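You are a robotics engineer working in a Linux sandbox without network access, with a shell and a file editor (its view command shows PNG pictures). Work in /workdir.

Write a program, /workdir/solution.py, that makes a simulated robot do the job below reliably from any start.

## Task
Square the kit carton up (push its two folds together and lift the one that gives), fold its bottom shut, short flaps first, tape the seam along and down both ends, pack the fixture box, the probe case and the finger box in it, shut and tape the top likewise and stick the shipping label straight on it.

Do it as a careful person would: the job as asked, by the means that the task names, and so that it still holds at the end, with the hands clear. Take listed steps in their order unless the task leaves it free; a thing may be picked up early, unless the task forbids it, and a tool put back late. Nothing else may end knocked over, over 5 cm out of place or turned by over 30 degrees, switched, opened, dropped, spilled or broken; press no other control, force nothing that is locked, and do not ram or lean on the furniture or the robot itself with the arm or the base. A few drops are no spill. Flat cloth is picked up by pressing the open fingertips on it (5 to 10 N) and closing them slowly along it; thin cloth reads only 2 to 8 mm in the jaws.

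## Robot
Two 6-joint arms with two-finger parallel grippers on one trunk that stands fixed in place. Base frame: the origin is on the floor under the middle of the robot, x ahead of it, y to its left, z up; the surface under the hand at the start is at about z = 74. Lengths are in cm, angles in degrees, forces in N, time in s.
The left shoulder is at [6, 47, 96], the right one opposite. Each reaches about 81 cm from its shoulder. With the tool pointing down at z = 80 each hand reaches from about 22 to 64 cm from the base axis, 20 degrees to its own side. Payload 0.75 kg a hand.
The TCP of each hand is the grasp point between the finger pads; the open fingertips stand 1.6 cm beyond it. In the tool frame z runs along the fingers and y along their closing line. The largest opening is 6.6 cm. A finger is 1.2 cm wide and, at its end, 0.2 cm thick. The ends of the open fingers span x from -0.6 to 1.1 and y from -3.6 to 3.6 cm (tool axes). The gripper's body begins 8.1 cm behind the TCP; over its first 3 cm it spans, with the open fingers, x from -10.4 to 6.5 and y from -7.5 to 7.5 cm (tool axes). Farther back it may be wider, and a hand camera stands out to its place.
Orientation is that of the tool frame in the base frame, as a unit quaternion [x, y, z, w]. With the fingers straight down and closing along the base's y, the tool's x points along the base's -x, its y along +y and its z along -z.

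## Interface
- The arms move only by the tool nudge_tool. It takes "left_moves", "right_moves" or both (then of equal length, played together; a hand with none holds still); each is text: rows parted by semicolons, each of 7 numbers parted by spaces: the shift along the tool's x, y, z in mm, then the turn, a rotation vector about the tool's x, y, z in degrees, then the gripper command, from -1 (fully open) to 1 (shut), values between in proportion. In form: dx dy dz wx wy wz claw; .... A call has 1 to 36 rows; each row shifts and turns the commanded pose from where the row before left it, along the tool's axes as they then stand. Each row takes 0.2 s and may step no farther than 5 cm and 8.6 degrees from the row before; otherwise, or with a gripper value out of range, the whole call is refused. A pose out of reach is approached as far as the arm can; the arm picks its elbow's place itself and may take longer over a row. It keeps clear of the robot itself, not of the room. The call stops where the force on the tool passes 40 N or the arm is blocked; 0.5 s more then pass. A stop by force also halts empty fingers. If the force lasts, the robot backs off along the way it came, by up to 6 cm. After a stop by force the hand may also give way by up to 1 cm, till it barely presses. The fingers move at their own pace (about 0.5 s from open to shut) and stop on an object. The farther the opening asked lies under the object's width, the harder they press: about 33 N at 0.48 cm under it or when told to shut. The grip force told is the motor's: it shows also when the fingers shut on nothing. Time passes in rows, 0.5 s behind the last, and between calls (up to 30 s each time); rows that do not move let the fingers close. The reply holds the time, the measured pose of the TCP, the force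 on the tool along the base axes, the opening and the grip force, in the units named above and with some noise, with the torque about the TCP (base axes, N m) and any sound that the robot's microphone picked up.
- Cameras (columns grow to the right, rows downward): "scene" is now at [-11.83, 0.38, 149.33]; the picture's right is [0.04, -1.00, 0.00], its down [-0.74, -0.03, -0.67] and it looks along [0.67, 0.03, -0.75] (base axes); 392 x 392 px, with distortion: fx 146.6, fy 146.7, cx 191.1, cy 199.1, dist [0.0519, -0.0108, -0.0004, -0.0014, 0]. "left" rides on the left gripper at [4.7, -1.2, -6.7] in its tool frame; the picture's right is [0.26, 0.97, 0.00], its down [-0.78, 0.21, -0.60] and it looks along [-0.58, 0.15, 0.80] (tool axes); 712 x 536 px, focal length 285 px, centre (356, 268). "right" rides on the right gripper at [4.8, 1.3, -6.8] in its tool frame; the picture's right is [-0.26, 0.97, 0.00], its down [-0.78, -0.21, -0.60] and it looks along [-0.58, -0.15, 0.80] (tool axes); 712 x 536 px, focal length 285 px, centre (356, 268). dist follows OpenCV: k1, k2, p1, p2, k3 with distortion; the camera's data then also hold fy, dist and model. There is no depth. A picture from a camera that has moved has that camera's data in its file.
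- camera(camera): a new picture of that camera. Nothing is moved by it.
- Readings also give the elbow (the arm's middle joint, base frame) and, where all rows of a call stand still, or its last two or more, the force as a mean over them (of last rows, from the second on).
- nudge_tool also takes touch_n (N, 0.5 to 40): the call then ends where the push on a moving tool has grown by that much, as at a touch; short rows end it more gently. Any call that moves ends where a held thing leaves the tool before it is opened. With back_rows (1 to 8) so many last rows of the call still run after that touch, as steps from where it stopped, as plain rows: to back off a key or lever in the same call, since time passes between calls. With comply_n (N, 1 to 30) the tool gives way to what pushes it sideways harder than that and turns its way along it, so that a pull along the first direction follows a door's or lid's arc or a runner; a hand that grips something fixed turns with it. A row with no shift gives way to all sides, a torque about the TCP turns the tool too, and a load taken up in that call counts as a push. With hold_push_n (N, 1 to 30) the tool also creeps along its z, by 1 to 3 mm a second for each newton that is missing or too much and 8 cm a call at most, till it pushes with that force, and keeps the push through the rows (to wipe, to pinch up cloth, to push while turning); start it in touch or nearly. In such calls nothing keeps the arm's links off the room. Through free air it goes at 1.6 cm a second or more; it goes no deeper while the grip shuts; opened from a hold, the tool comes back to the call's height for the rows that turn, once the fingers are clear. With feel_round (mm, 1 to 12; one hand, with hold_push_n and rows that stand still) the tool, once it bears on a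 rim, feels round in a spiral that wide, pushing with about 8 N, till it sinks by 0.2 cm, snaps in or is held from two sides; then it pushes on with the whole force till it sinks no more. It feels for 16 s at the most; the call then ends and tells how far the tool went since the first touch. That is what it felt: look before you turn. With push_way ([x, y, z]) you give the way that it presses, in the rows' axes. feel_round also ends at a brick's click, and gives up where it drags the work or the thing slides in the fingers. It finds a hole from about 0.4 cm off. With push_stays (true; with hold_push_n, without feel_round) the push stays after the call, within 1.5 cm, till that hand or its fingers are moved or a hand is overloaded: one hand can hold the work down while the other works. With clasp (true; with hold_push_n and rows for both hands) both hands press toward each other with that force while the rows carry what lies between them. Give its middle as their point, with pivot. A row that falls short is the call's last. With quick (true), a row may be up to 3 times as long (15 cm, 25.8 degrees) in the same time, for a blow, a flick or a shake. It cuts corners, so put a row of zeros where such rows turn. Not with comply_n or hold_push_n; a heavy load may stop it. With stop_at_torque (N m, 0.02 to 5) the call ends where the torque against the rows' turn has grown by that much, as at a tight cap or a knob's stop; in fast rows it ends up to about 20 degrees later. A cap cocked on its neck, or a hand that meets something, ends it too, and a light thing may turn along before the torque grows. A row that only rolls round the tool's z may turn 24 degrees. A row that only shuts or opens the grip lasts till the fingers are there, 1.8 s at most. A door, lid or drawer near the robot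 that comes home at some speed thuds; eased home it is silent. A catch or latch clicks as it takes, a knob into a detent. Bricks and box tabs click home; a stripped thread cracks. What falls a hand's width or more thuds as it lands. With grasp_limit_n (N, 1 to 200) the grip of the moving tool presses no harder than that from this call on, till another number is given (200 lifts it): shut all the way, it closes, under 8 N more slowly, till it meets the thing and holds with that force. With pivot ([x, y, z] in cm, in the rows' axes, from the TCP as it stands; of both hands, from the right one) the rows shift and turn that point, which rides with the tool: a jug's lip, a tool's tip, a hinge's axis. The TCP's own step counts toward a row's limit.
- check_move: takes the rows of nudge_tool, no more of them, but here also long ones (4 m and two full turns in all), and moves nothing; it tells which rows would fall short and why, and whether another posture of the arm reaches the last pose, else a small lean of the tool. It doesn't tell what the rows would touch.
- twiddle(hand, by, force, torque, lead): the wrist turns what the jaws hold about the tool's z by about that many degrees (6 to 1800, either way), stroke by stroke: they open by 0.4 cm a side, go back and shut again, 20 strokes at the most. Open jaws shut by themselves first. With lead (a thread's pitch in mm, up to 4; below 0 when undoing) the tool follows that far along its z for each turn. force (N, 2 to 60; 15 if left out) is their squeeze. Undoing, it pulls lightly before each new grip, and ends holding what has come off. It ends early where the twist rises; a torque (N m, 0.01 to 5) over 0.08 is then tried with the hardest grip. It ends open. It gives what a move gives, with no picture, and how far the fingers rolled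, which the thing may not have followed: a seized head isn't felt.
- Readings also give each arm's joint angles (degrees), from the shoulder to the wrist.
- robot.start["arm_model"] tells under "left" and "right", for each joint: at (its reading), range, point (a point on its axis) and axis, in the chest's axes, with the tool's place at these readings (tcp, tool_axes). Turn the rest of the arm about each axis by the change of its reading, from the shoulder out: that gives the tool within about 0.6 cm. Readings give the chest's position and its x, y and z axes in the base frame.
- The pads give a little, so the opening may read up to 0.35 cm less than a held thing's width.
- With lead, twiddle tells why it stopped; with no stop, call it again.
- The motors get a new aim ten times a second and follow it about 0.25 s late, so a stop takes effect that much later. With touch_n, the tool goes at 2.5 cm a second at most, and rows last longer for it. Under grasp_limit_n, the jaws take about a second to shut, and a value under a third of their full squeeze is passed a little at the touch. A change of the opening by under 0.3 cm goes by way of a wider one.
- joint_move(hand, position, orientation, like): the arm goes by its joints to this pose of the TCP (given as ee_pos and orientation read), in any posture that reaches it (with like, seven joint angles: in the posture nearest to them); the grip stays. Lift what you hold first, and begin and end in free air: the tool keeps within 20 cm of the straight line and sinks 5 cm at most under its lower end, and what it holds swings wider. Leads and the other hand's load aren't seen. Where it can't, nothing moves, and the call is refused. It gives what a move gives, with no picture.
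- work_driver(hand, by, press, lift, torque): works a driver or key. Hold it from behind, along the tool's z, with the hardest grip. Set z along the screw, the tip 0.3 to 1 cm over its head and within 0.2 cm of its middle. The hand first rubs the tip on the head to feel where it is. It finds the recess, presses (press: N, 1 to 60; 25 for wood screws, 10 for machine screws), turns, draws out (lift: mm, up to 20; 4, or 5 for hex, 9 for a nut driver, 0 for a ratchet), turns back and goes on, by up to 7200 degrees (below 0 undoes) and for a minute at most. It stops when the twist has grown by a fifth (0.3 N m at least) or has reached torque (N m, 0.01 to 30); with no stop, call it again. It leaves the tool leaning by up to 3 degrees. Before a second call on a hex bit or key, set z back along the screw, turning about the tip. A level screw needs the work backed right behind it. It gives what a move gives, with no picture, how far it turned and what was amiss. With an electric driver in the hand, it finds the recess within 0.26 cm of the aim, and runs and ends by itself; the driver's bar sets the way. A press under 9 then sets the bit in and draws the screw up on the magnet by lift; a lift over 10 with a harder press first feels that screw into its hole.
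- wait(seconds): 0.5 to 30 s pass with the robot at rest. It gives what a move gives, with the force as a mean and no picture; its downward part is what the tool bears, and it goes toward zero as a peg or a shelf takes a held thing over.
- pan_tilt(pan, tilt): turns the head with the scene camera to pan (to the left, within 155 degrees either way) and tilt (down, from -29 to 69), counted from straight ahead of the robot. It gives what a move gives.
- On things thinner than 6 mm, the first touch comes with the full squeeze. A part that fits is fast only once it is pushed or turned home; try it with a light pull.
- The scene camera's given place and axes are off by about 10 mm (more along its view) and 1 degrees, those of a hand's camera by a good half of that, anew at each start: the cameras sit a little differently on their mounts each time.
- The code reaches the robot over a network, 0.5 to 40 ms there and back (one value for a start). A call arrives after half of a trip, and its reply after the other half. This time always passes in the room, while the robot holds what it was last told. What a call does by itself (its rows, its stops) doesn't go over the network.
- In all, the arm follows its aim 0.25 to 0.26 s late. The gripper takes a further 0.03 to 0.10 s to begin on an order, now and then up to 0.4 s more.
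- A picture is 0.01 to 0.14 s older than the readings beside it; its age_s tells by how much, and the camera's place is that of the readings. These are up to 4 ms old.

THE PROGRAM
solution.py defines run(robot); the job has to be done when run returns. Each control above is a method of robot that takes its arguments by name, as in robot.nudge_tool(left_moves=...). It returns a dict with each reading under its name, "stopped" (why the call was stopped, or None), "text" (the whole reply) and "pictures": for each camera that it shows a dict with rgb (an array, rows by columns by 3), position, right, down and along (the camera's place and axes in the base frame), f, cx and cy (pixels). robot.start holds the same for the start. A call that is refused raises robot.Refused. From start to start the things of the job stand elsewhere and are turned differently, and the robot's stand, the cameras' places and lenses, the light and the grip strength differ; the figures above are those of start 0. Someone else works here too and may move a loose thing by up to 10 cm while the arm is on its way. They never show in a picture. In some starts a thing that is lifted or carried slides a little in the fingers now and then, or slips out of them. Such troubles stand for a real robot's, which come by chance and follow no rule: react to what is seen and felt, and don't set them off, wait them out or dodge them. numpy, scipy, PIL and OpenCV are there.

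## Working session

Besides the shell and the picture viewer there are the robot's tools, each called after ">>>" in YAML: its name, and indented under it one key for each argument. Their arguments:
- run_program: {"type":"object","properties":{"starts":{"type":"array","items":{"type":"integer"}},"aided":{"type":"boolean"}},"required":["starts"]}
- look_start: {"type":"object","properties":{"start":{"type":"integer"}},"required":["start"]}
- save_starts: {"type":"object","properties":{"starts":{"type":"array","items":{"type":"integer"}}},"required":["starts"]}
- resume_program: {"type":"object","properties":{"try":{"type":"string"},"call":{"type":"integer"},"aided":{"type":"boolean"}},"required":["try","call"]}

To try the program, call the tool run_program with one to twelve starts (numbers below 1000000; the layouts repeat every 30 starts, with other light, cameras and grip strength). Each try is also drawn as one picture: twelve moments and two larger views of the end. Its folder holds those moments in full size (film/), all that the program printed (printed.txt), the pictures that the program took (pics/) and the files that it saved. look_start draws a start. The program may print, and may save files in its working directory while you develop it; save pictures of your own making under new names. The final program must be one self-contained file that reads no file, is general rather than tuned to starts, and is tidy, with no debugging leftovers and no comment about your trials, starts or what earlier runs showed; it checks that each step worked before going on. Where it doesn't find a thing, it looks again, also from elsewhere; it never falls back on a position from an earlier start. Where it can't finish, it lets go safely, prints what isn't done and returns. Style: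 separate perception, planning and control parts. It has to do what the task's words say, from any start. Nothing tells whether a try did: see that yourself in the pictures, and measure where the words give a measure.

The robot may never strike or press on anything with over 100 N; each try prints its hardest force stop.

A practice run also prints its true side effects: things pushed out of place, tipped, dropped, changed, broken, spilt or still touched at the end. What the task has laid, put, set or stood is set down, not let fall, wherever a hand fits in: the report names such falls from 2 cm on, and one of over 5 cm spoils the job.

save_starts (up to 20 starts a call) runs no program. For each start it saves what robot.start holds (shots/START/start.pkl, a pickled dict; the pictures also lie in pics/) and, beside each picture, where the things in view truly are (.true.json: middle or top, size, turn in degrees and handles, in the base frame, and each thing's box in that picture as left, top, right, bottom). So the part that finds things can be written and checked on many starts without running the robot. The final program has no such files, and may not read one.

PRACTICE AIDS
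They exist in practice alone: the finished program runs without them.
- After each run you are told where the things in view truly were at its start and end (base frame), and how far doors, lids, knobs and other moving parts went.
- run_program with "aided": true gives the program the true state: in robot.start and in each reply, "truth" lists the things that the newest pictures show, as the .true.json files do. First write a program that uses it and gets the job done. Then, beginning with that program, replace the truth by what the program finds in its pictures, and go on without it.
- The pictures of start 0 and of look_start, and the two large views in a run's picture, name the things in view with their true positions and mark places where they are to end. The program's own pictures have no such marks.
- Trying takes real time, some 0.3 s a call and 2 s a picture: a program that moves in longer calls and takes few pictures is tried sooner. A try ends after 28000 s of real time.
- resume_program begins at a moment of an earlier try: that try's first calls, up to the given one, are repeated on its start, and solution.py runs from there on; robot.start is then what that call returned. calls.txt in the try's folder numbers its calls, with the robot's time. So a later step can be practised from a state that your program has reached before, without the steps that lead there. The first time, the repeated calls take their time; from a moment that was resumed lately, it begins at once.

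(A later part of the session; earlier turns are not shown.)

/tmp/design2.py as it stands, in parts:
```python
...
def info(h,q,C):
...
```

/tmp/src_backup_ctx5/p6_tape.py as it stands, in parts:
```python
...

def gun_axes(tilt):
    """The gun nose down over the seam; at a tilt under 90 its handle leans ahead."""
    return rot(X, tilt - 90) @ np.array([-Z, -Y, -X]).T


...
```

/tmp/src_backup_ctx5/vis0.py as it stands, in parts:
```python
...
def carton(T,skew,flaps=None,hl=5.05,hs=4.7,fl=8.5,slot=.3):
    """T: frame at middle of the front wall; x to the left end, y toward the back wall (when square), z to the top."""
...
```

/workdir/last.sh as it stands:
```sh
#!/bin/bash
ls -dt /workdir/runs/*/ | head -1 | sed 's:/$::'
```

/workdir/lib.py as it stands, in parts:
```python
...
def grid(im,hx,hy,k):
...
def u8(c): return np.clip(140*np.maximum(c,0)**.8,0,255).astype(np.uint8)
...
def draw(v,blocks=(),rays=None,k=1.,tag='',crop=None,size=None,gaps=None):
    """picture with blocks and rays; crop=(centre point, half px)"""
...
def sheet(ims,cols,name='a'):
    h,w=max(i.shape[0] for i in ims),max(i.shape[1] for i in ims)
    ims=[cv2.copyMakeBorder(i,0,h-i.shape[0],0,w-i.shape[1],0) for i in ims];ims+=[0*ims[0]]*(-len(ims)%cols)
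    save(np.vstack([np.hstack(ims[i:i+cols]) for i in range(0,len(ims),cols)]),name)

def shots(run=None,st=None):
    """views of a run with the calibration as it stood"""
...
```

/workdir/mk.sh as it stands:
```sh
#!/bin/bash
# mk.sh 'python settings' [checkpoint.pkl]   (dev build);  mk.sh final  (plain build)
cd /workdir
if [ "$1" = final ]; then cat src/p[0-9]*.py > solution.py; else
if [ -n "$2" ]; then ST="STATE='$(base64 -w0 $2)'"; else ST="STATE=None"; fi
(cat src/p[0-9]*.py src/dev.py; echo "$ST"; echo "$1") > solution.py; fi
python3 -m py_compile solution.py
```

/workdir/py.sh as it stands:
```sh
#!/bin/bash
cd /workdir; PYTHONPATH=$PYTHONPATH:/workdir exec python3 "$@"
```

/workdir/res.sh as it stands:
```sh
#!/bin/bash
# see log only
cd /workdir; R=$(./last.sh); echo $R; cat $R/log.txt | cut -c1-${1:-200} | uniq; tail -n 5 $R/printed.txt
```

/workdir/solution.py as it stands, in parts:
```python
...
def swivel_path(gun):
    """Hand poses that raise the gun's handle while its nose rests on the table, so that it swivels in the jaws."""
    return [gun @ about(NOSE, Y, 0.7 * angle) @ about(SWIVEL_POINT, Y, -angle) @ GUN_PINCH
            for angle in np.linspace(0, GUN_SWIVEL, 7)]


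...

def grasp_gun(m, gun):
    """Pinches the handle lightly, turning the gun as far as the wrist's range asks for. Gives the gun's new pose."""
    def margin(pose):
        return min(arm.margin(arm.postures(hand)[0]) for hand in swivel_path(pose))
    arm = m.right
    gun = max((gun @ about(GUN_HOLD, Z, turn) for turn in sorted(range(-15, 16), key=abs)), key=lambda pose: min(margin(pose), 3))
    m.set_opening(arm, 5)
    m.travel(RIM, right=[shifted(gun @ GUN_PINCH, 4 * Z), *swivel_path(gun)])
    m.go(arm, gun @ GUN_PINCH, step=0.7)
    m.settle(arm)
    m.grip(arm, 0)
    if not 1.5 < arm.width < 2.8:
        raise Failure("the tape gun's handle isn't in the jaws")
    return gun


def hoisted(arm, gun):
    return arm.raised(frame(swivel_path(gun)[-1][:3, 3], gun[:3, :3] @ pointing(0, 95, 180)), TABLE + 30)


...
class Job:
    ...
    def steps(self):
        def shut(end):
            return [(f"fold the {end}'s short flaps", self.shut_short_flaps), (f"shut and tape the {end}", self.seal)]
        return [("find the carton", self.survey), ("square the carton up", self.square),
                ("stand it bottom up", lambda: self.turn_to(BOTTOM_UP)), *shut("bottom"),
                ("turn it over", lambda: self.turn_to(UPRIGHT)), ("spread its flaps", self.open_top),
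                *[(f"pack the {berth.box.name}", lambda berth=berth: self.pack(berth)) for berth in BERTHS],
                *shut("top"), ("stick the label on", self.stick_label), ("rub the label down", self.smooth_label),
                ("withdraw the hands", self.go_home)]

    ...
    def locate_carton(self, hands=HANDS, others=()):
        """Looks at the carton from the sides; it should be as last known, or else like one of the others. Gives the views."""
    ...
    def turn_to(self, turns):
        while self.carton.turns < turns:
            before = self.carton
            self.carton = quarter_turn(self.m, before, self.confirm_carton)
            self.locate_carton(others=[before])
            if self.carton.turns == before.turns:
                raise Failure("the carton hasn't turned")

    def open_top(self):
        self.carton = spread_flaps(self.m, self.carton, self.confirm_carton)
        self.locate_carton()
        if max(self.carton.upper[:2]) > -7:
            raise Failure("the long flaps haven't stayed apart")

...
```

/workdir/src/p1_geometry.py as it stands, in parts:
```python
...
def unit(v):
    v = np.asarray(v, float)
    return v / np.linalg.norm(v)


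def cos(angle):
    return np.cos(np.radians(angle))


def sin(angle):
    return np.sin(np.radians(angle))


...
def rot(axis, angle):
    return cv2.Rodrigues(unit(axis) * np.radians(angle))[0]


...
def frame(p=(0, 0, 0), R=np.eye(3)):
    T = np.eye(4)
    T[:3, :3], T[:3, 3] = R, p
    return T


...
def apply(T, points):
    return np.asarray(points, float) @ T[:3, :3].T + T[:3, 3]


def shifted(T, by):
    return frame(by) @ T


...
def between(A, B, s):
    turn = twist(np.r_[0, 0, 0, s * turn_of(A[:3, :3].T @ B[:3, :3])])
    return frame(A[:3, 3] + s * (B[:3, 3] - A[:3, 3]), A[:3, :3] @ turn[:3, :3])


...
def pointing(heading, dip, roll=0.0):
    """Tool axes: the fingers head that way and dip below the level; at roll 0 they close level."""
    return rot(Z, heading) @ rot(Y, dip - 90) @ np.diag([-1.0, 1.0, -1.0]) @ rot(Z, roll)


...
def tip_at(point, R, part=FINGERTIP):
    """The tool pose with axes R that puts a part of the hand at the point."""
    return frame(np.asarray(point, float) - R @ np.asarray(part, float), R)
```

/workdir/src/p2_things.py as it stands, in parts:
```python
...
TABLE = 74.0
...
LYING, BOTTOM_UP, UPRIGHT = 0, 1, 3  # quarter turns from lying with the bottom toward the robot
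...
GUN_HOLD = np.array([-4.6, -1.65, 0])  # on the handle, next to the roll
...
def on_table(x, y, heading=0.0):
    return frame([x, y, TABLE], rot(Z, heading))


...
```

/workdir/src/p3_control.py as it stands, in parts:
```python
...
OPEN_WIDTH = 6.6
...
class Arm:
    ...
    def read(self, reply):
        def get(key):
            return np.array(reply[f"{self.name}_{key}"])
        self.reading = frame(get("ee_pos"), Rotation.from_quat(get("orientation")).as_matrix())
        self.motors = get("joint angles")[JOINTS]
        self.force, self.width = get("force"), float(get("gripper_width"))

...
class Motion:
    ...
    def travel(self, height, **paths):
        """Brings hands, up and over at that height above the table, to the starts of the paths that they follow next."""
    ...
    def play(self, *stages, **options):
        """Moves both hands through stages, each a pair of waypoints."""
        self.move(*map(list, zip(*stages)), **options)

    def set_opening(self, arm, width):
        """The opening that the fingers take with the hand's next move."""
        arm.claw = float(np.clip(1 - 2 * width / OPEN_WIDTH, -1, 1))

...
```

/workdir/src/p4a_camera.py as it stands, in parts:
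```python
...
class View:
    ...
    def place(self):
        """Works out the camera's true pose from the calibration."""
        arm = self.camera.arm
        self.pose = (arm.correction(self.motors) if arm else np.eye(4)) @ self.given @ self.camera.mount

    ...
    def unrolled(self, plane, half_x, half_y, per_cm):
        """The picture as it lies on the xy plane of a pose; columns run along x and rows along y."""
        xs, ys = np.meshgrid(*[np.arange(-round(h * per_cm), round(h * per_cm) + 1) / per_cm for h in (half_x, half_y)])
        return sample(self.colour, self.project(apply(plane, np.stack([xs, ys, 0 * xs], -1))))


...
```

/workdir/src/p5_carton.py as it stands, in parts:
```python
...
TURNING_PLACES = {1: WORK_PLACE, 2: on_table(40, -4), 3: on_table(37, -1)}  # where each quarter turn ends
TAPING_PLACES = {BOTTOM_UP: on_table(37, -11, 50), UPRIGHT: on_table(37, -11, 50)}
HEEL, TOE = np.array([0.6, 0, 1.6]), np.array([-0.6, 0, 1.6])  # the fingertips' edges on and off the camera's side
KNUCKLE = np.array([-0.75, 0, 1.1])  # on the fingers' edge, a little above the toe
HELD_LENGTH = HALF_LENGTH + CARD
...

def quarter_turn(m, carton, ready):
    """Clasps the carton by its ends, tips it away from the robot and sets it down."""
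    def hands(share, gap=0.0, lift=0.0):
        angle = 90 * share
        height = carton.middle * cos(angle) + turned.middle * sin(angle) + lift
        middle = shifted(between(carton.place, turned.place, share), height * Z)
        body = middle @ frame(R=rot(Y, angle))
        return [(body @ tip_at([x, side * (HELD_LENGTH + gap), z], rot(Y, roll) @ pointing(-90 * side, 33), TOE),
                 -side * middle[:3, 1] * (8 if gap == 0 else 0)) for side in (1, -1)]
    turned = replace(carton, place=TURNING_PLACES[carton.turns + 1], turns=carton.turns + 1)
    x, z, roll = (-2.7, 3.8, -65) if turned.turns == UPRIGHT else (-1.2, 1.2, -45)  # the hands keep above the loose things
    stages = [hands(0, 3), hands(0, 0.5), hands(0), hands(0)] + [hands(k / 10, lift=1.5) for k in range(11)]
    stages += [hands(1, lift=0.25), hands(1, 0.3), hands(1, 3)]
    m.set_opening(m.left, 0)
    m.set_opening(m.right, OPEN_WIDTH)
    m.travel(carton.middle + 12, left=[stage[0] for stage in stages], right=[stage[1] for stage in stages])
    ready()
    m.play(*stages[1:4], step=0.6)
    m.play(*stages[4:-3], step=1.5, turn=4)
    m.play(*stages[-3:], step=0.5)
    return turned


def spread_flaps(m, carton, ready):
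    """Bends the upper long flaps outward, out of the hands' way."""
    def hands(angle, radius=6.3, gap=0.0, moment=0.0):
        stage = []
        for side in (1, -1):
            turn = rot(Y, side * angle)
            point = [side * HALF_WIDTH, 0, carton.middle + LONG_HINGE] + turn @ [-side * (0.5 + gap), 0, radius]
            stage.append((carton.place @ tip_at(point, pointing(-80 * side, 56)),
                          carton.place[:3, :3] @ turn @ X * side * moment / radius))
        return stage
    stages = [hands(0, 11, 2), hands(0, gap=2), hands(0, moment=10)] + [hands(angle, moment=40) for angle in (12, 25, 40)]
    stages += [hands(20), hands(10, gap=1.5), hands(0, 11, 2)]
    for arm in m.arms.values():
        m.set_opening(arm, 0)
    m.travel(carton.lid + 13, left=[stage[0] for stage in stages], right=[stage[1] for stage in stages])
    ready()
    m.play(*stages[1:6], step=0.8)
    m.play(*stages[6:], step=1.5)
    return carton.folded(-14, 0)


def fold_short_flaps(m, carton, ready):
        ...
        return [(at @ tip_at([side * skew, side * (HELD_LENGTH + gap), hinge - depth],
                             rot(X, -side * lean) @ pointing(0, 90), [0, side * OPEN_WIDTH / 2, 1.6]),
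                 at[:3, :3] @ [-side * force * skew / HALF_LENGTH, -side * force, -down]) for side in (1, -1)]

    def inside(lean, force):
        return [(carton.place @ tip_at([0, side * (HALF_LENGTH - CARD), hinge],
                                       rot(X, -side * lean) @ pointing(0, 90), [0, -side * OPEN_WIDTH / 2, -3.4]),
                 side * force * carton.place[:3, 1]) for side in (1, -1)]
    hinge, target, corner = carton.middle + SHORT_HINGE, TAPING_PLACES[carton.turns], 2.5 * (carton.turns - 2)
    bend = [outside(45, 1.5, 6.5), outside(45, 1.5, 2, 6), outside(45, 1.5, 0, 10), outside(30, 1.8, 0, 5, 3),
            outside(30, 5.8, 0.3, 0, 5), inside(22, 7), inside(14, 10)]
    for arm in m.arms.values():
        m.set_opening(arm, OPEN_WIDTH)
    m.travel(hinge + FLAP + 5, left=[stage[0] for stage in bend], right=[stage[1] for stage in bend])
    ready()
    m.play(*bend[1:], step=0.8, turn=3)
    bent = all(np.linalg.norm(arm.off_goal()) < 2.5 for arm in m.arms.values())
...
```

```bash
cd /workdir && python3 - <<'E'
s=open('src/p6_tape.py').read()
a=s.index('def hoisted');b=s.index('def gun_axes')
s=s[:a]+'''def hoisted(arm, gun, carton):
    """The hand's pose with the gun drawn in toward the shoulder and hanging higher than the carton."""
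    x, y = arm.shoulder[:2] + 37 * unit(apply(gun, GUN_HOLD)[:2] - arm.shoulder[:2])
    return frame([x, y, TABLE + carton.lid + 22], gun[:3, :3] @ pointing(0, 88, 180))


'''+s[b:]
s=s.replace("for hand in swivel_path(pose)))","for hand in [*swivel_path(pose), hoisted(arm, pose, carton)]))").replace("def grasp_gun(m, gun):","def grasp_gun(m, gun, carton):")
open('src/p6_tape.py','w').write(s)
s=open('src/p8_job.py').read()
s=s.replace("grasp_gun(m, gun)","grasp_gun(m, gun, self.carton)")
open('src/p8_job.py','w').write(s)
E
export OMP_NUM_THREADS=1; ./py.sh dry.py '[2,5,7,9,11,13,17,20,23,25,27,28]' 4 11 | cut -c1-200
```

```text
4 fold_long_flaps/travel l carton | 2:1.3 5:1.3 7:1.3 9:1.3 11:1.3 13:1.3 (12) part [ 6. -1. -7.] at [ 34.   3. 101.]
4 raise_gun r leaflet | 20:-2.7 9:-1.7 2:-0.6 23:-0.6 27:0.6 (5) part [14.  1. 15.] at [ 69. -28.  82.]
4 return_gun r leaflet | 20:-2.7 9:-1.9 2:-1.0 23:-0.9 27:0.1 7:0.9 (8) part [14.  1. 15.] at [ 70. -27.  83.]
5 quarter_turn l feeder | 25:1.0 (1) part [  3.   7. -11.] at [49. 27. 82.]
5 quarter_turn r margin | 27:0.2 2:0.3 5:0.3 7:0.3 9:0.3 11:0.3 (12) [  12   46   75   63   90 -175]
5 quarter_turn r tape gun | 20:0.5 25:0.5 (2) part [ 3. -8. -8.] at [ 48. -29.  80.]
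5 quarter_turn/travel r margin | 2:1.4 5:1.4 7:1.4 9:1.4 11:1.4 13:1.4 (12) [   9   50   68   62   94 -172]
7 pack_box l feeder | 27:1.1 (1) part [-2.  5. -4.] at [49. 33. 80.]
8 pack_box r tape gun | 11:-0.5 (1) part [1. 3. 2.] at [ 37. -32.  76.]
11 fold_long_flaps/travel l carton | 2:1.3 5:1.3 7:1.3 9:1.3 11:1.3 13:1.3 (12) part [ 6. -2. -7.] at [35.  4. 92.]
11 raise_gun r leaflet | 20:-2.5 9:-1.9 23:-0.6 2:-0.5 27:0.9 (5) part [14.  1. 15.] at [ 69. -28.  81.]
11 return_gun r leaflet | 20:-2.7 9:-2.0 2:-1.0 23:-0.9 27:0.1 7:0.9 (8) part [14.  1. 15.] at [ 70. -27.  83.]
```

```bash
cd /workdir && python3 - <<'E'
s=open('src/p5_carton.py').read()
a=s.index('def quarter_turn');b=s.index('def spread_flaps')
s=s[:a]+'''def carry(m, carton, place, tips, ready):
    """Clasps the carton by its ends and sets it down at a place, tipped away from the robot by a quarter turn or none."""
    def hands(share, gap=0.0, lift=0.0):
        angle = 90 * share
        height = carton.middle * cos(angle) + moved.middle * sin(angle) if tips else carton.middle
        middle = shifted(between(carton.place, place, share), (height + lift) * Z)
        body = middle @ frame(R=rot(Y, tips * angle))
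        return [(body @ tip_at([x, side * (HELD_LENGTH + gap), z], rot(Y, roll) @ pointing(-90 * side, dip), TOE),
                 -side * middle[:3, 1] * (8 if gap == 0 else 0)) for side in (1, -1)]
    moved = replace(carton, place=place, turns=carton.turns + tips)
    x, z, roll, dip = CLASPS[moved.turns if tips else None]
    stages = [hands(0, 3), hands(0, 0.5), hands(0), hands(0)] + [hands(k / 10, lift=1.5) for k in range(11)]
    stages += [hands(1, lift=0.25), hands(1, 0.3), hands(1, 3)]
    m.set_opening(m.left, 0)
    m.set_opening(m.right, OPEN_WIDTH)
    m.travel(carton.middle + 12, left=[stage[0] for stage in stages], right=[stage[1] for stage in stages])
    ready()
    m.play(*stages[1:4], step=0.6)
    m.play(*stages[4:-3], step=1.5, turn=4)
    m.play(*stages[-3:], step=0.5)
    return moved


'''+s[b:]
s=s.replace('''TAPING_PLACES = {BOTTOM_UP: on_table(37, -11, 50), UPRIGHT: on_table(37, -11, 50)}
''','''TAPING_PLACE = on_table(37, -11, 50)
LABELLING_PLACE = on_table(41, -6, 15)
# Where the hands clasp the ends (x, z from their middle), and their roll and dip, for each quarter turn and for none
CLASPS = {1: (-1.2, 1.2, -45, 33), 2: (-1.2, 1.2, -45, 33), 3: (-2.7, 3.8, -65, 33), None: (0, 2.5, 0, 50)}
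''')
s=s.replace("TAPING_PLACES[carton.turns]","TAPING_PLACE")
open('src/p5_carton.py','w').write(s)
s=open('src/p8_job.py').read()
s=s.replace('''        def shut(end):
            return [(f"fold the {end}'s short flaps", self.shut_short_flaps), (f"shut and tape the {end}", self.seal)]
''','''        def shut(end, place):
            return [(f"fold the {end}'s short flaps", self.shut_short_flaps), (f"shut and tape the {end}", self.seal),
                    ("set the carton straight", lambda: self.set_at(place))]
''').replace('*shut("bottom")','*shut("bottom", on_table(43, -6))').replace('*shut("top")','*shut("top", LABELLING_PLACE)')
s=s.replace("quarter_turn(self.m, before, self.confirm_carton)","carry(self.m, before, TURNING_PLACES[before.turns + 1], 1, self.confirm_carton)")
s=s.replace('''    def open_top(self):''','''    def set_at(self, place):
        self.carton = carry(self.m, self.carton, place, 0, self.confirm_carton)
        self.locate_carton()

    def open_top(self):''')
open('src/p8_job.py','w').write(s)
E
export OMP_NUM_THREADS=1; ./py.sh dry.py '[2,5,11,13,17,20,23,25,27,28]' 5 16 | cut -c1-200 | grep -v "leaflet.*1[04]\. "
```

```text
6 carry l feeder | 25:1.0 (1) part [  3.   7. -11.] at [49. 27. 82.]
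6 carry r tape gun | 25:0.4 20:0.5 (2) part [ 3. -8. -8.] at [ 48. -29.  80.]
8 pack_box l feeder | 27:1.1 (1) part [-2.  5. -4.] at [49. 33. 80.]
9 pack_box r tape gun | 11:-0.5 (1) part [1. 3. 2.] at [ 37. -32.  76.]
12 fold_long_flaps/travel l carton | 2:1.3 5:1.3 11:1.3 13:1.3 17:1.3 20:1.3 (10) part [ 6. -2. -7.] at [35.  4. 92.]
```

```bash
cd /workdir && ./mk.sh 'VERBOSE={"gun"};TRIES=1' runs/058_start1/ck_3.pkl
```

```text
(no output)
```

>>> resume_program:
  try: "058_start1"
  call: 111
  aided: true

```text
start 1: the program ran to its end; ended at 405 s after 95 calls; force stops 0; side effects: none; picture: runs/067_start1/film.png
truly, at the start (base frame, cm): kit carton middle [43.0, 3.5, 74.2], turned -90.0 degrees; fixture box middle [30.1, 26.3, 76.2], turned 98.0 degrees; kit carton inside top [38.5, 3.5, 82.8], turned -90.0 degrees; probe case middle [63.9, 19.1, 75.4], turned -93.0 degrees; finger box middle [35.7, -32.4, 75.7], turned -115.0 degrees; shipping label middle [50.7, 30.0, 81.5], turned -88.0 degrees; kit carton back bottom flap middle [33.6, -13.5, 75.2], turned to 0.0 degrees (shut 90.0, open 0.0); kit carton back wall middle [43.0, -13.5, 75.2], turned to 178.0 degrees (shut 90.0, open 0.0); label feeder middle [53.3, 30.1, 77.7], turned -88.0 degrees; kit carton left wall middle [43.0, 7.0, 74.9], turned to 2.0 degrees (shut 90.0, open 0.0); kit carton left bottom flap middle [34.0, 7.0, 74.9], turned to 0.0 degrees (shut 90.0, open 0.0); kit carton front bottom flap middle [33.6, 3.5, 74.2], turned to 0.0 degrees (shut 90.0, open 0.0); kit carton left top flap middle [52.0, 7.0, 74.9], turned to 0.0 degrees (shut 90.0, open 0.0); kit carton back top flap middle [52.4, -13.5, 75.2], turned to 0.0 degrees (shut 90.0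, open 0.0); kit carton front top flap middle [52.4, 3.5, 74.2], turned to 0.0 degrees (shut 90.0, open 0.0)
truly, at the end (base frame, cm): kit carton middle [31.9, -16.6, 87.6], turned -37.0 degrees; fixture box middle [30.1, 26.3, 76.2], turned 98.0 degrees; kit carton inside top [37.1, -9.7, 92.1], turned -37.0 degrees; probe case middle [63.9, 19.1, 75.4], turned -93.0 degrees; finger box middle [35.7, -32.4, 75.7], turned -115.0 degrees; shipping label middle [50.7, 30.0, 81.5], turned -88.0 degrees; kit carton left bottom flap middle [31.1, -5.3, 92.2], turned to 91.8 degrees (shut 90.0, open 0.0); kit carton front bottom flap middle [34.5, -13.2, 92.7], turned to 90.2 degrees (shut 90.0, open 0.0); kit carton back bottom flap middle [40.3, -6.7, 92.7], turned to 90.3 degrees (shut 90.0, open 0.0); kit carton left wall middle [27.7, -2.5, 87.6], turned to 87.7 degrees (shut 90.0, open 0.0); kit carton right bottom flap middle [43.7, -14.6, 92.2], turned to 91.8 degrees (shut 90.0, open 0.0); kit carton back wall middle [42.9, -3.2, 87.6], turned to 92.3 degrees (shut 90.0, open 0.0); kit carton right wall middle [47.1, -17.3, 87.6], turned to 87.7 degrees (shut 90.0, open 0.0); kit carton left top flap middle [27.7, -2.5, 78.7], turned to 0.0 degrees (shut 90.0, open 0.0); kit carton front top flap middle [31.9, -16.6, 78.3], turned to -0.4 degrees (shut 90.0, open 0.0); kit carton back top flap middle [42.8, -3.4, 78.3], turned to 2.2 degrees (shut 90.0, open 0.0)
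truly, parts that move: kit carton back bottom flap turns from 90 (shut) to 0 (open) degrees: 0 at the start, -3.5 to 90.3 on the way, 90.3 at the end; kit carton back wall turns from 90 (shut) to 0 (open) degrees: 178 at the start, 87.9 to 178 on the way, 92.3 at the end; kit carton left wall turns from 90 (shut) to 0 (open) degrees: 2 at the start, 2 to 92.1 on the way, 87.7 at the end; kit carton left bottom flap turns from 90 (shut) to 0 (open) degrees: 0 at the start, 0 to 172 on the way, 91.8 at the end; kit carton front bottom flap turns from 90 (shut) to 0 (open) degrees: 0 at the start, -1.4 to 90.3 on the way, 90.2 at the end; kit carton left top flap turns from 90 (shut) to 0 (open) degrees: 0 at the start, 0 to 0 on the way, 0 at the end; kit carton back top flap turns from 90 (shut) to 0 (open) degrees: 0 at the start, 0 to 4.7 on the way, 2.2 at the end; kit carton front top flap turns from 90 (shut) to 0 (open) degrees: 0 at the start, -2.5 to 1.4 on the way, -0.4 at the end
```

```bash
cd /workdir && ./res.sh 150
```

```text
/workdir/runs/067_start1
STEP 3 fold the bottom's short flaps call 111 t=0
  #115 fit 1 1.00 scene [ 0.25 -0.39]
  #125 fit 2 1.00 (37.4 -10.4) 52.5 t1 sh87 [-2 -2 92 92] [4 1 0 0] | bb=-1 fb=-1 ft=1 lb=92 lw=88 rb=92 [ 36.8 -10.3  87.6]
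STEP 4 shut and tape the bottom call 125 t=230
  #129 fit 1 0.88 scene [-0.49  0.07]
  #138 fit 1 0.95 (38.0 -10.0) 52.5 t1 sh87 [90 90 92 92] [3 1 0 0] | bb=90 bt=3 fb=90 ft=-1 lb=92 lw=88 rb=92 [37.4 -9.8 87.6]
  #143 see tape gun scene 0.58 [ 60.1 -38.9  76.9] 2 t0 | None
  #147 see tape gun hand 0.67 [ 60.8 -38.8  76.9] 1 t0 | ([60.6, -38.4, 76.9], 1.0, 0)
     #161 F[-1.5  0.7  0.9] w2.20 nom[-17.7 -34.7   6.7] t58 true[-11.1 -23.5   2.8] t76 sw-32
     #163 F[-1.1  0.1  2. ] w2.20 nom[  0.3 -15.9   4.3] t100 true[  0.7 -16.1   4.1] t99 sw-1
     #164 F[ 0.5 -0.  -1.1] w2.20 nom[  0.1 -16.    4.1] t100 true[  0.4 -16.2   4. ] t100 sw-0
  held [ 0.01 -0.    0.05] [0.   0.31 0.  ]
  #165 see tape gun hand 0.81 [ 56.1 -23.9 114.8] 140 t90 | ([56.3, -24.0, 109.9], 139.0, 91)
  CK t call 165 grip 21.2
     #167 F[-1.2  0.6  0.4] w2.20 nom[  0.  -15.1  -4.4] t113 true[  0.3 -15.2  -4.5] t113 sw-0
   #168 ! heard: rip
     #168 F[ 0.5  2.7 -0. ] w2.22 nom[ -0.3 -12.4  -4.2] t117 true[ -0.  -13.7  -5.2] t112 sw1
     #169 F[-0.8  3.2  0.1] w2.28 nom[  0.  -11.9   0.1] t118 true[  0.4 -13.7  -1.3] t111 sw-0
     #170 F[-1.8 -0.   2.5] w2.17 nom[  0.3 -10.4   1.6] t97 true[  0.6 -10.8   1.3] t96 sw0
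   #171 ! heard: snap, rip, rip, rip, rip
     #171 F[ 0.5  1.6 -8.9] w2.17 nom[ 0.  -0.2  1.4] t89 true[ 0.1 -0.1  1.2] t90 sw0
   AUDIT #175 arms 2.2 apart
   #175 ! heard: rip, rip, rip, rip
     #176 F[ 1.3 -0.1 -0.5] w2.17 nom[ 0.1 15.7  1. ] t72 true[-0.1 15.6  0.8] t73 sw0
   AUDIT #177 arms 2.5 apart
   #177 ! heard: rip
     #177 F[ 1.5 -5.2  0. ] w2.36 nom[-0.2 12.5 -0.3] t32 true[-0.7 13.5 -2.1] t38 sw2
   #178 ! heard: rip
     #178 F[ 1.9 -6.2 -2.5] w2.36 nom[-0.2 12.5 -3.3] t32 true[-0.8 13.4 -5.1] t38 sw2
     #179 F[ 2.2 -6.5 -2. ] w2.45 nom[-0.3 12.2 -3.6] t37 true[-1.4 13.6 -5.5] t45 sw3
   #180 ! heard: snap
     #180 F[ 2.  -7.1 -3.1] w2.44 nom[-0.2 12.1 -3.5] t40 true[-1.3 13.7 -5.4] t48 sw3
   AUDIT #181 arms 2.2 apart
     #181 F[-0.2  0.6  0.5] w2.33 nom[ 0.2 14.9  3.6] t69 true[-0.1 16.2  2.9] t75 sw1
     #182 F[-2.1  0.7  2.6] w2.16 nom[  0.1 -12.1   4.8] t90 true[ -0.  -12.    4.4] t91 sw0
     #185 F[-0.8  1.2  2.3] w2.15 nom[-18.1 -34.7   6.1] t59 true[-11.3 -24.4   2.1] t74 sw-31
     #186 F[-2.2  2.7  1.7] w2.15 nom[ -2.5 -52.4 -14.7] t43 true[  4.6 -44.3 -21. ] t57 sw-39
  #206 fit 2 0.98 (38.0 -10.2) 52.0 t1 sh87 [90 90 92 92] [ 3 2 -1 1] | bb=90 bt=2 fb=90 lb=92 lw=88 rb=92 [37.4 -9.9 87.6]
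  tape [0. 1. 1.]
FAIL the tape doesn't cover the seam and both ends
     #206 l p[ 30.1 5.7 114.4] e[ 0. -0.1 0.2] 0d F[ 0 0 -3] w6.6 r p[ 27. -24. 114.2] e[-0. 0. -0.] 0d F[3 2 3] w6.6 | bb=90 bt=2 fb=90 lb=92 lw=88 r
calls 206 t 405.2 cpu 9
```

```bash
cd /workdir && cat > v/s1.py <<'E'
from lib import *
V=shots();print([(v.n,v.info['cam']) for v in V])
ims=[]
for v in V[-3:-1]:
    c=V[-1].carton
    ims.append(draw(v,crop=(apply(c.place,[0,0,16]),260),size=520,tag=v.n))
sheet(ims,2)
E
./py.sh v/s1.py
```

```text
[(115, 'scene'), (124, 'left'), (125, 'right'), (129, 'scene'), (138, 'right'), (143, 'scene'), (147, 'right'), (165, 'left'), (166, 'scene'), (198, 'right'), (205, 'left'), (206, 'right')]
```

View /workdir/v/a.png

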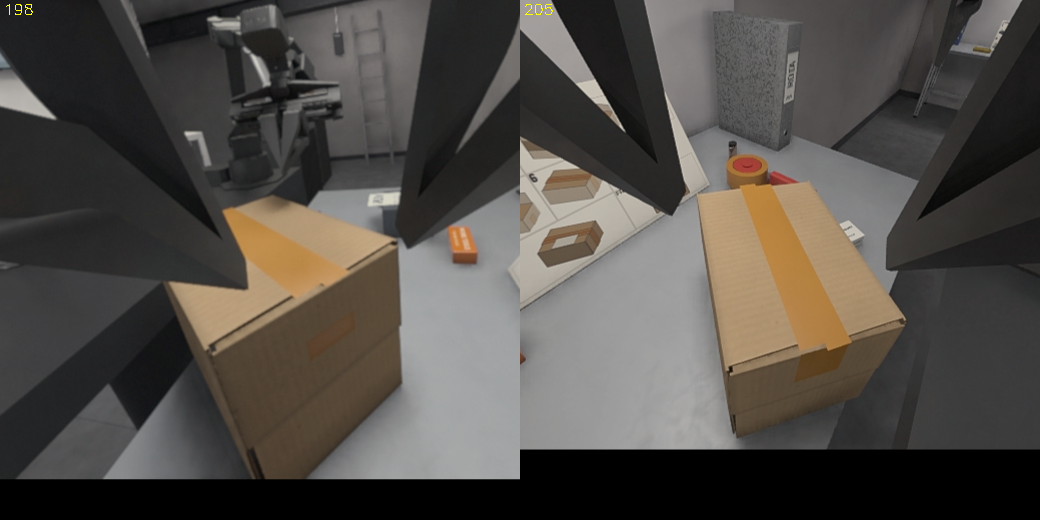

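```bash
cd /workdir && cat > v/s2.py <<'E'
from lib import *
ims=[]
def wall(v,c,s):
    P=c.place@frame([0,s*12.35,c.lid-5],np.array([s*-X,Z,s*Y]).T)
    return grid(u8(1.5*v.unrolled(P,7,6,24)),7,6,24)
V=shots();c=V[-1].carton;ims+=[wall(V[-3],c,-1),wall(V[-2],c,1)]
V=shots('runs/064_start1');c=V[-1].carton;ims+=[wall(V[-2],c,1)]
sheet(ims,3)
E
./py.sh v/s2.py
```

```text
(no output)
```

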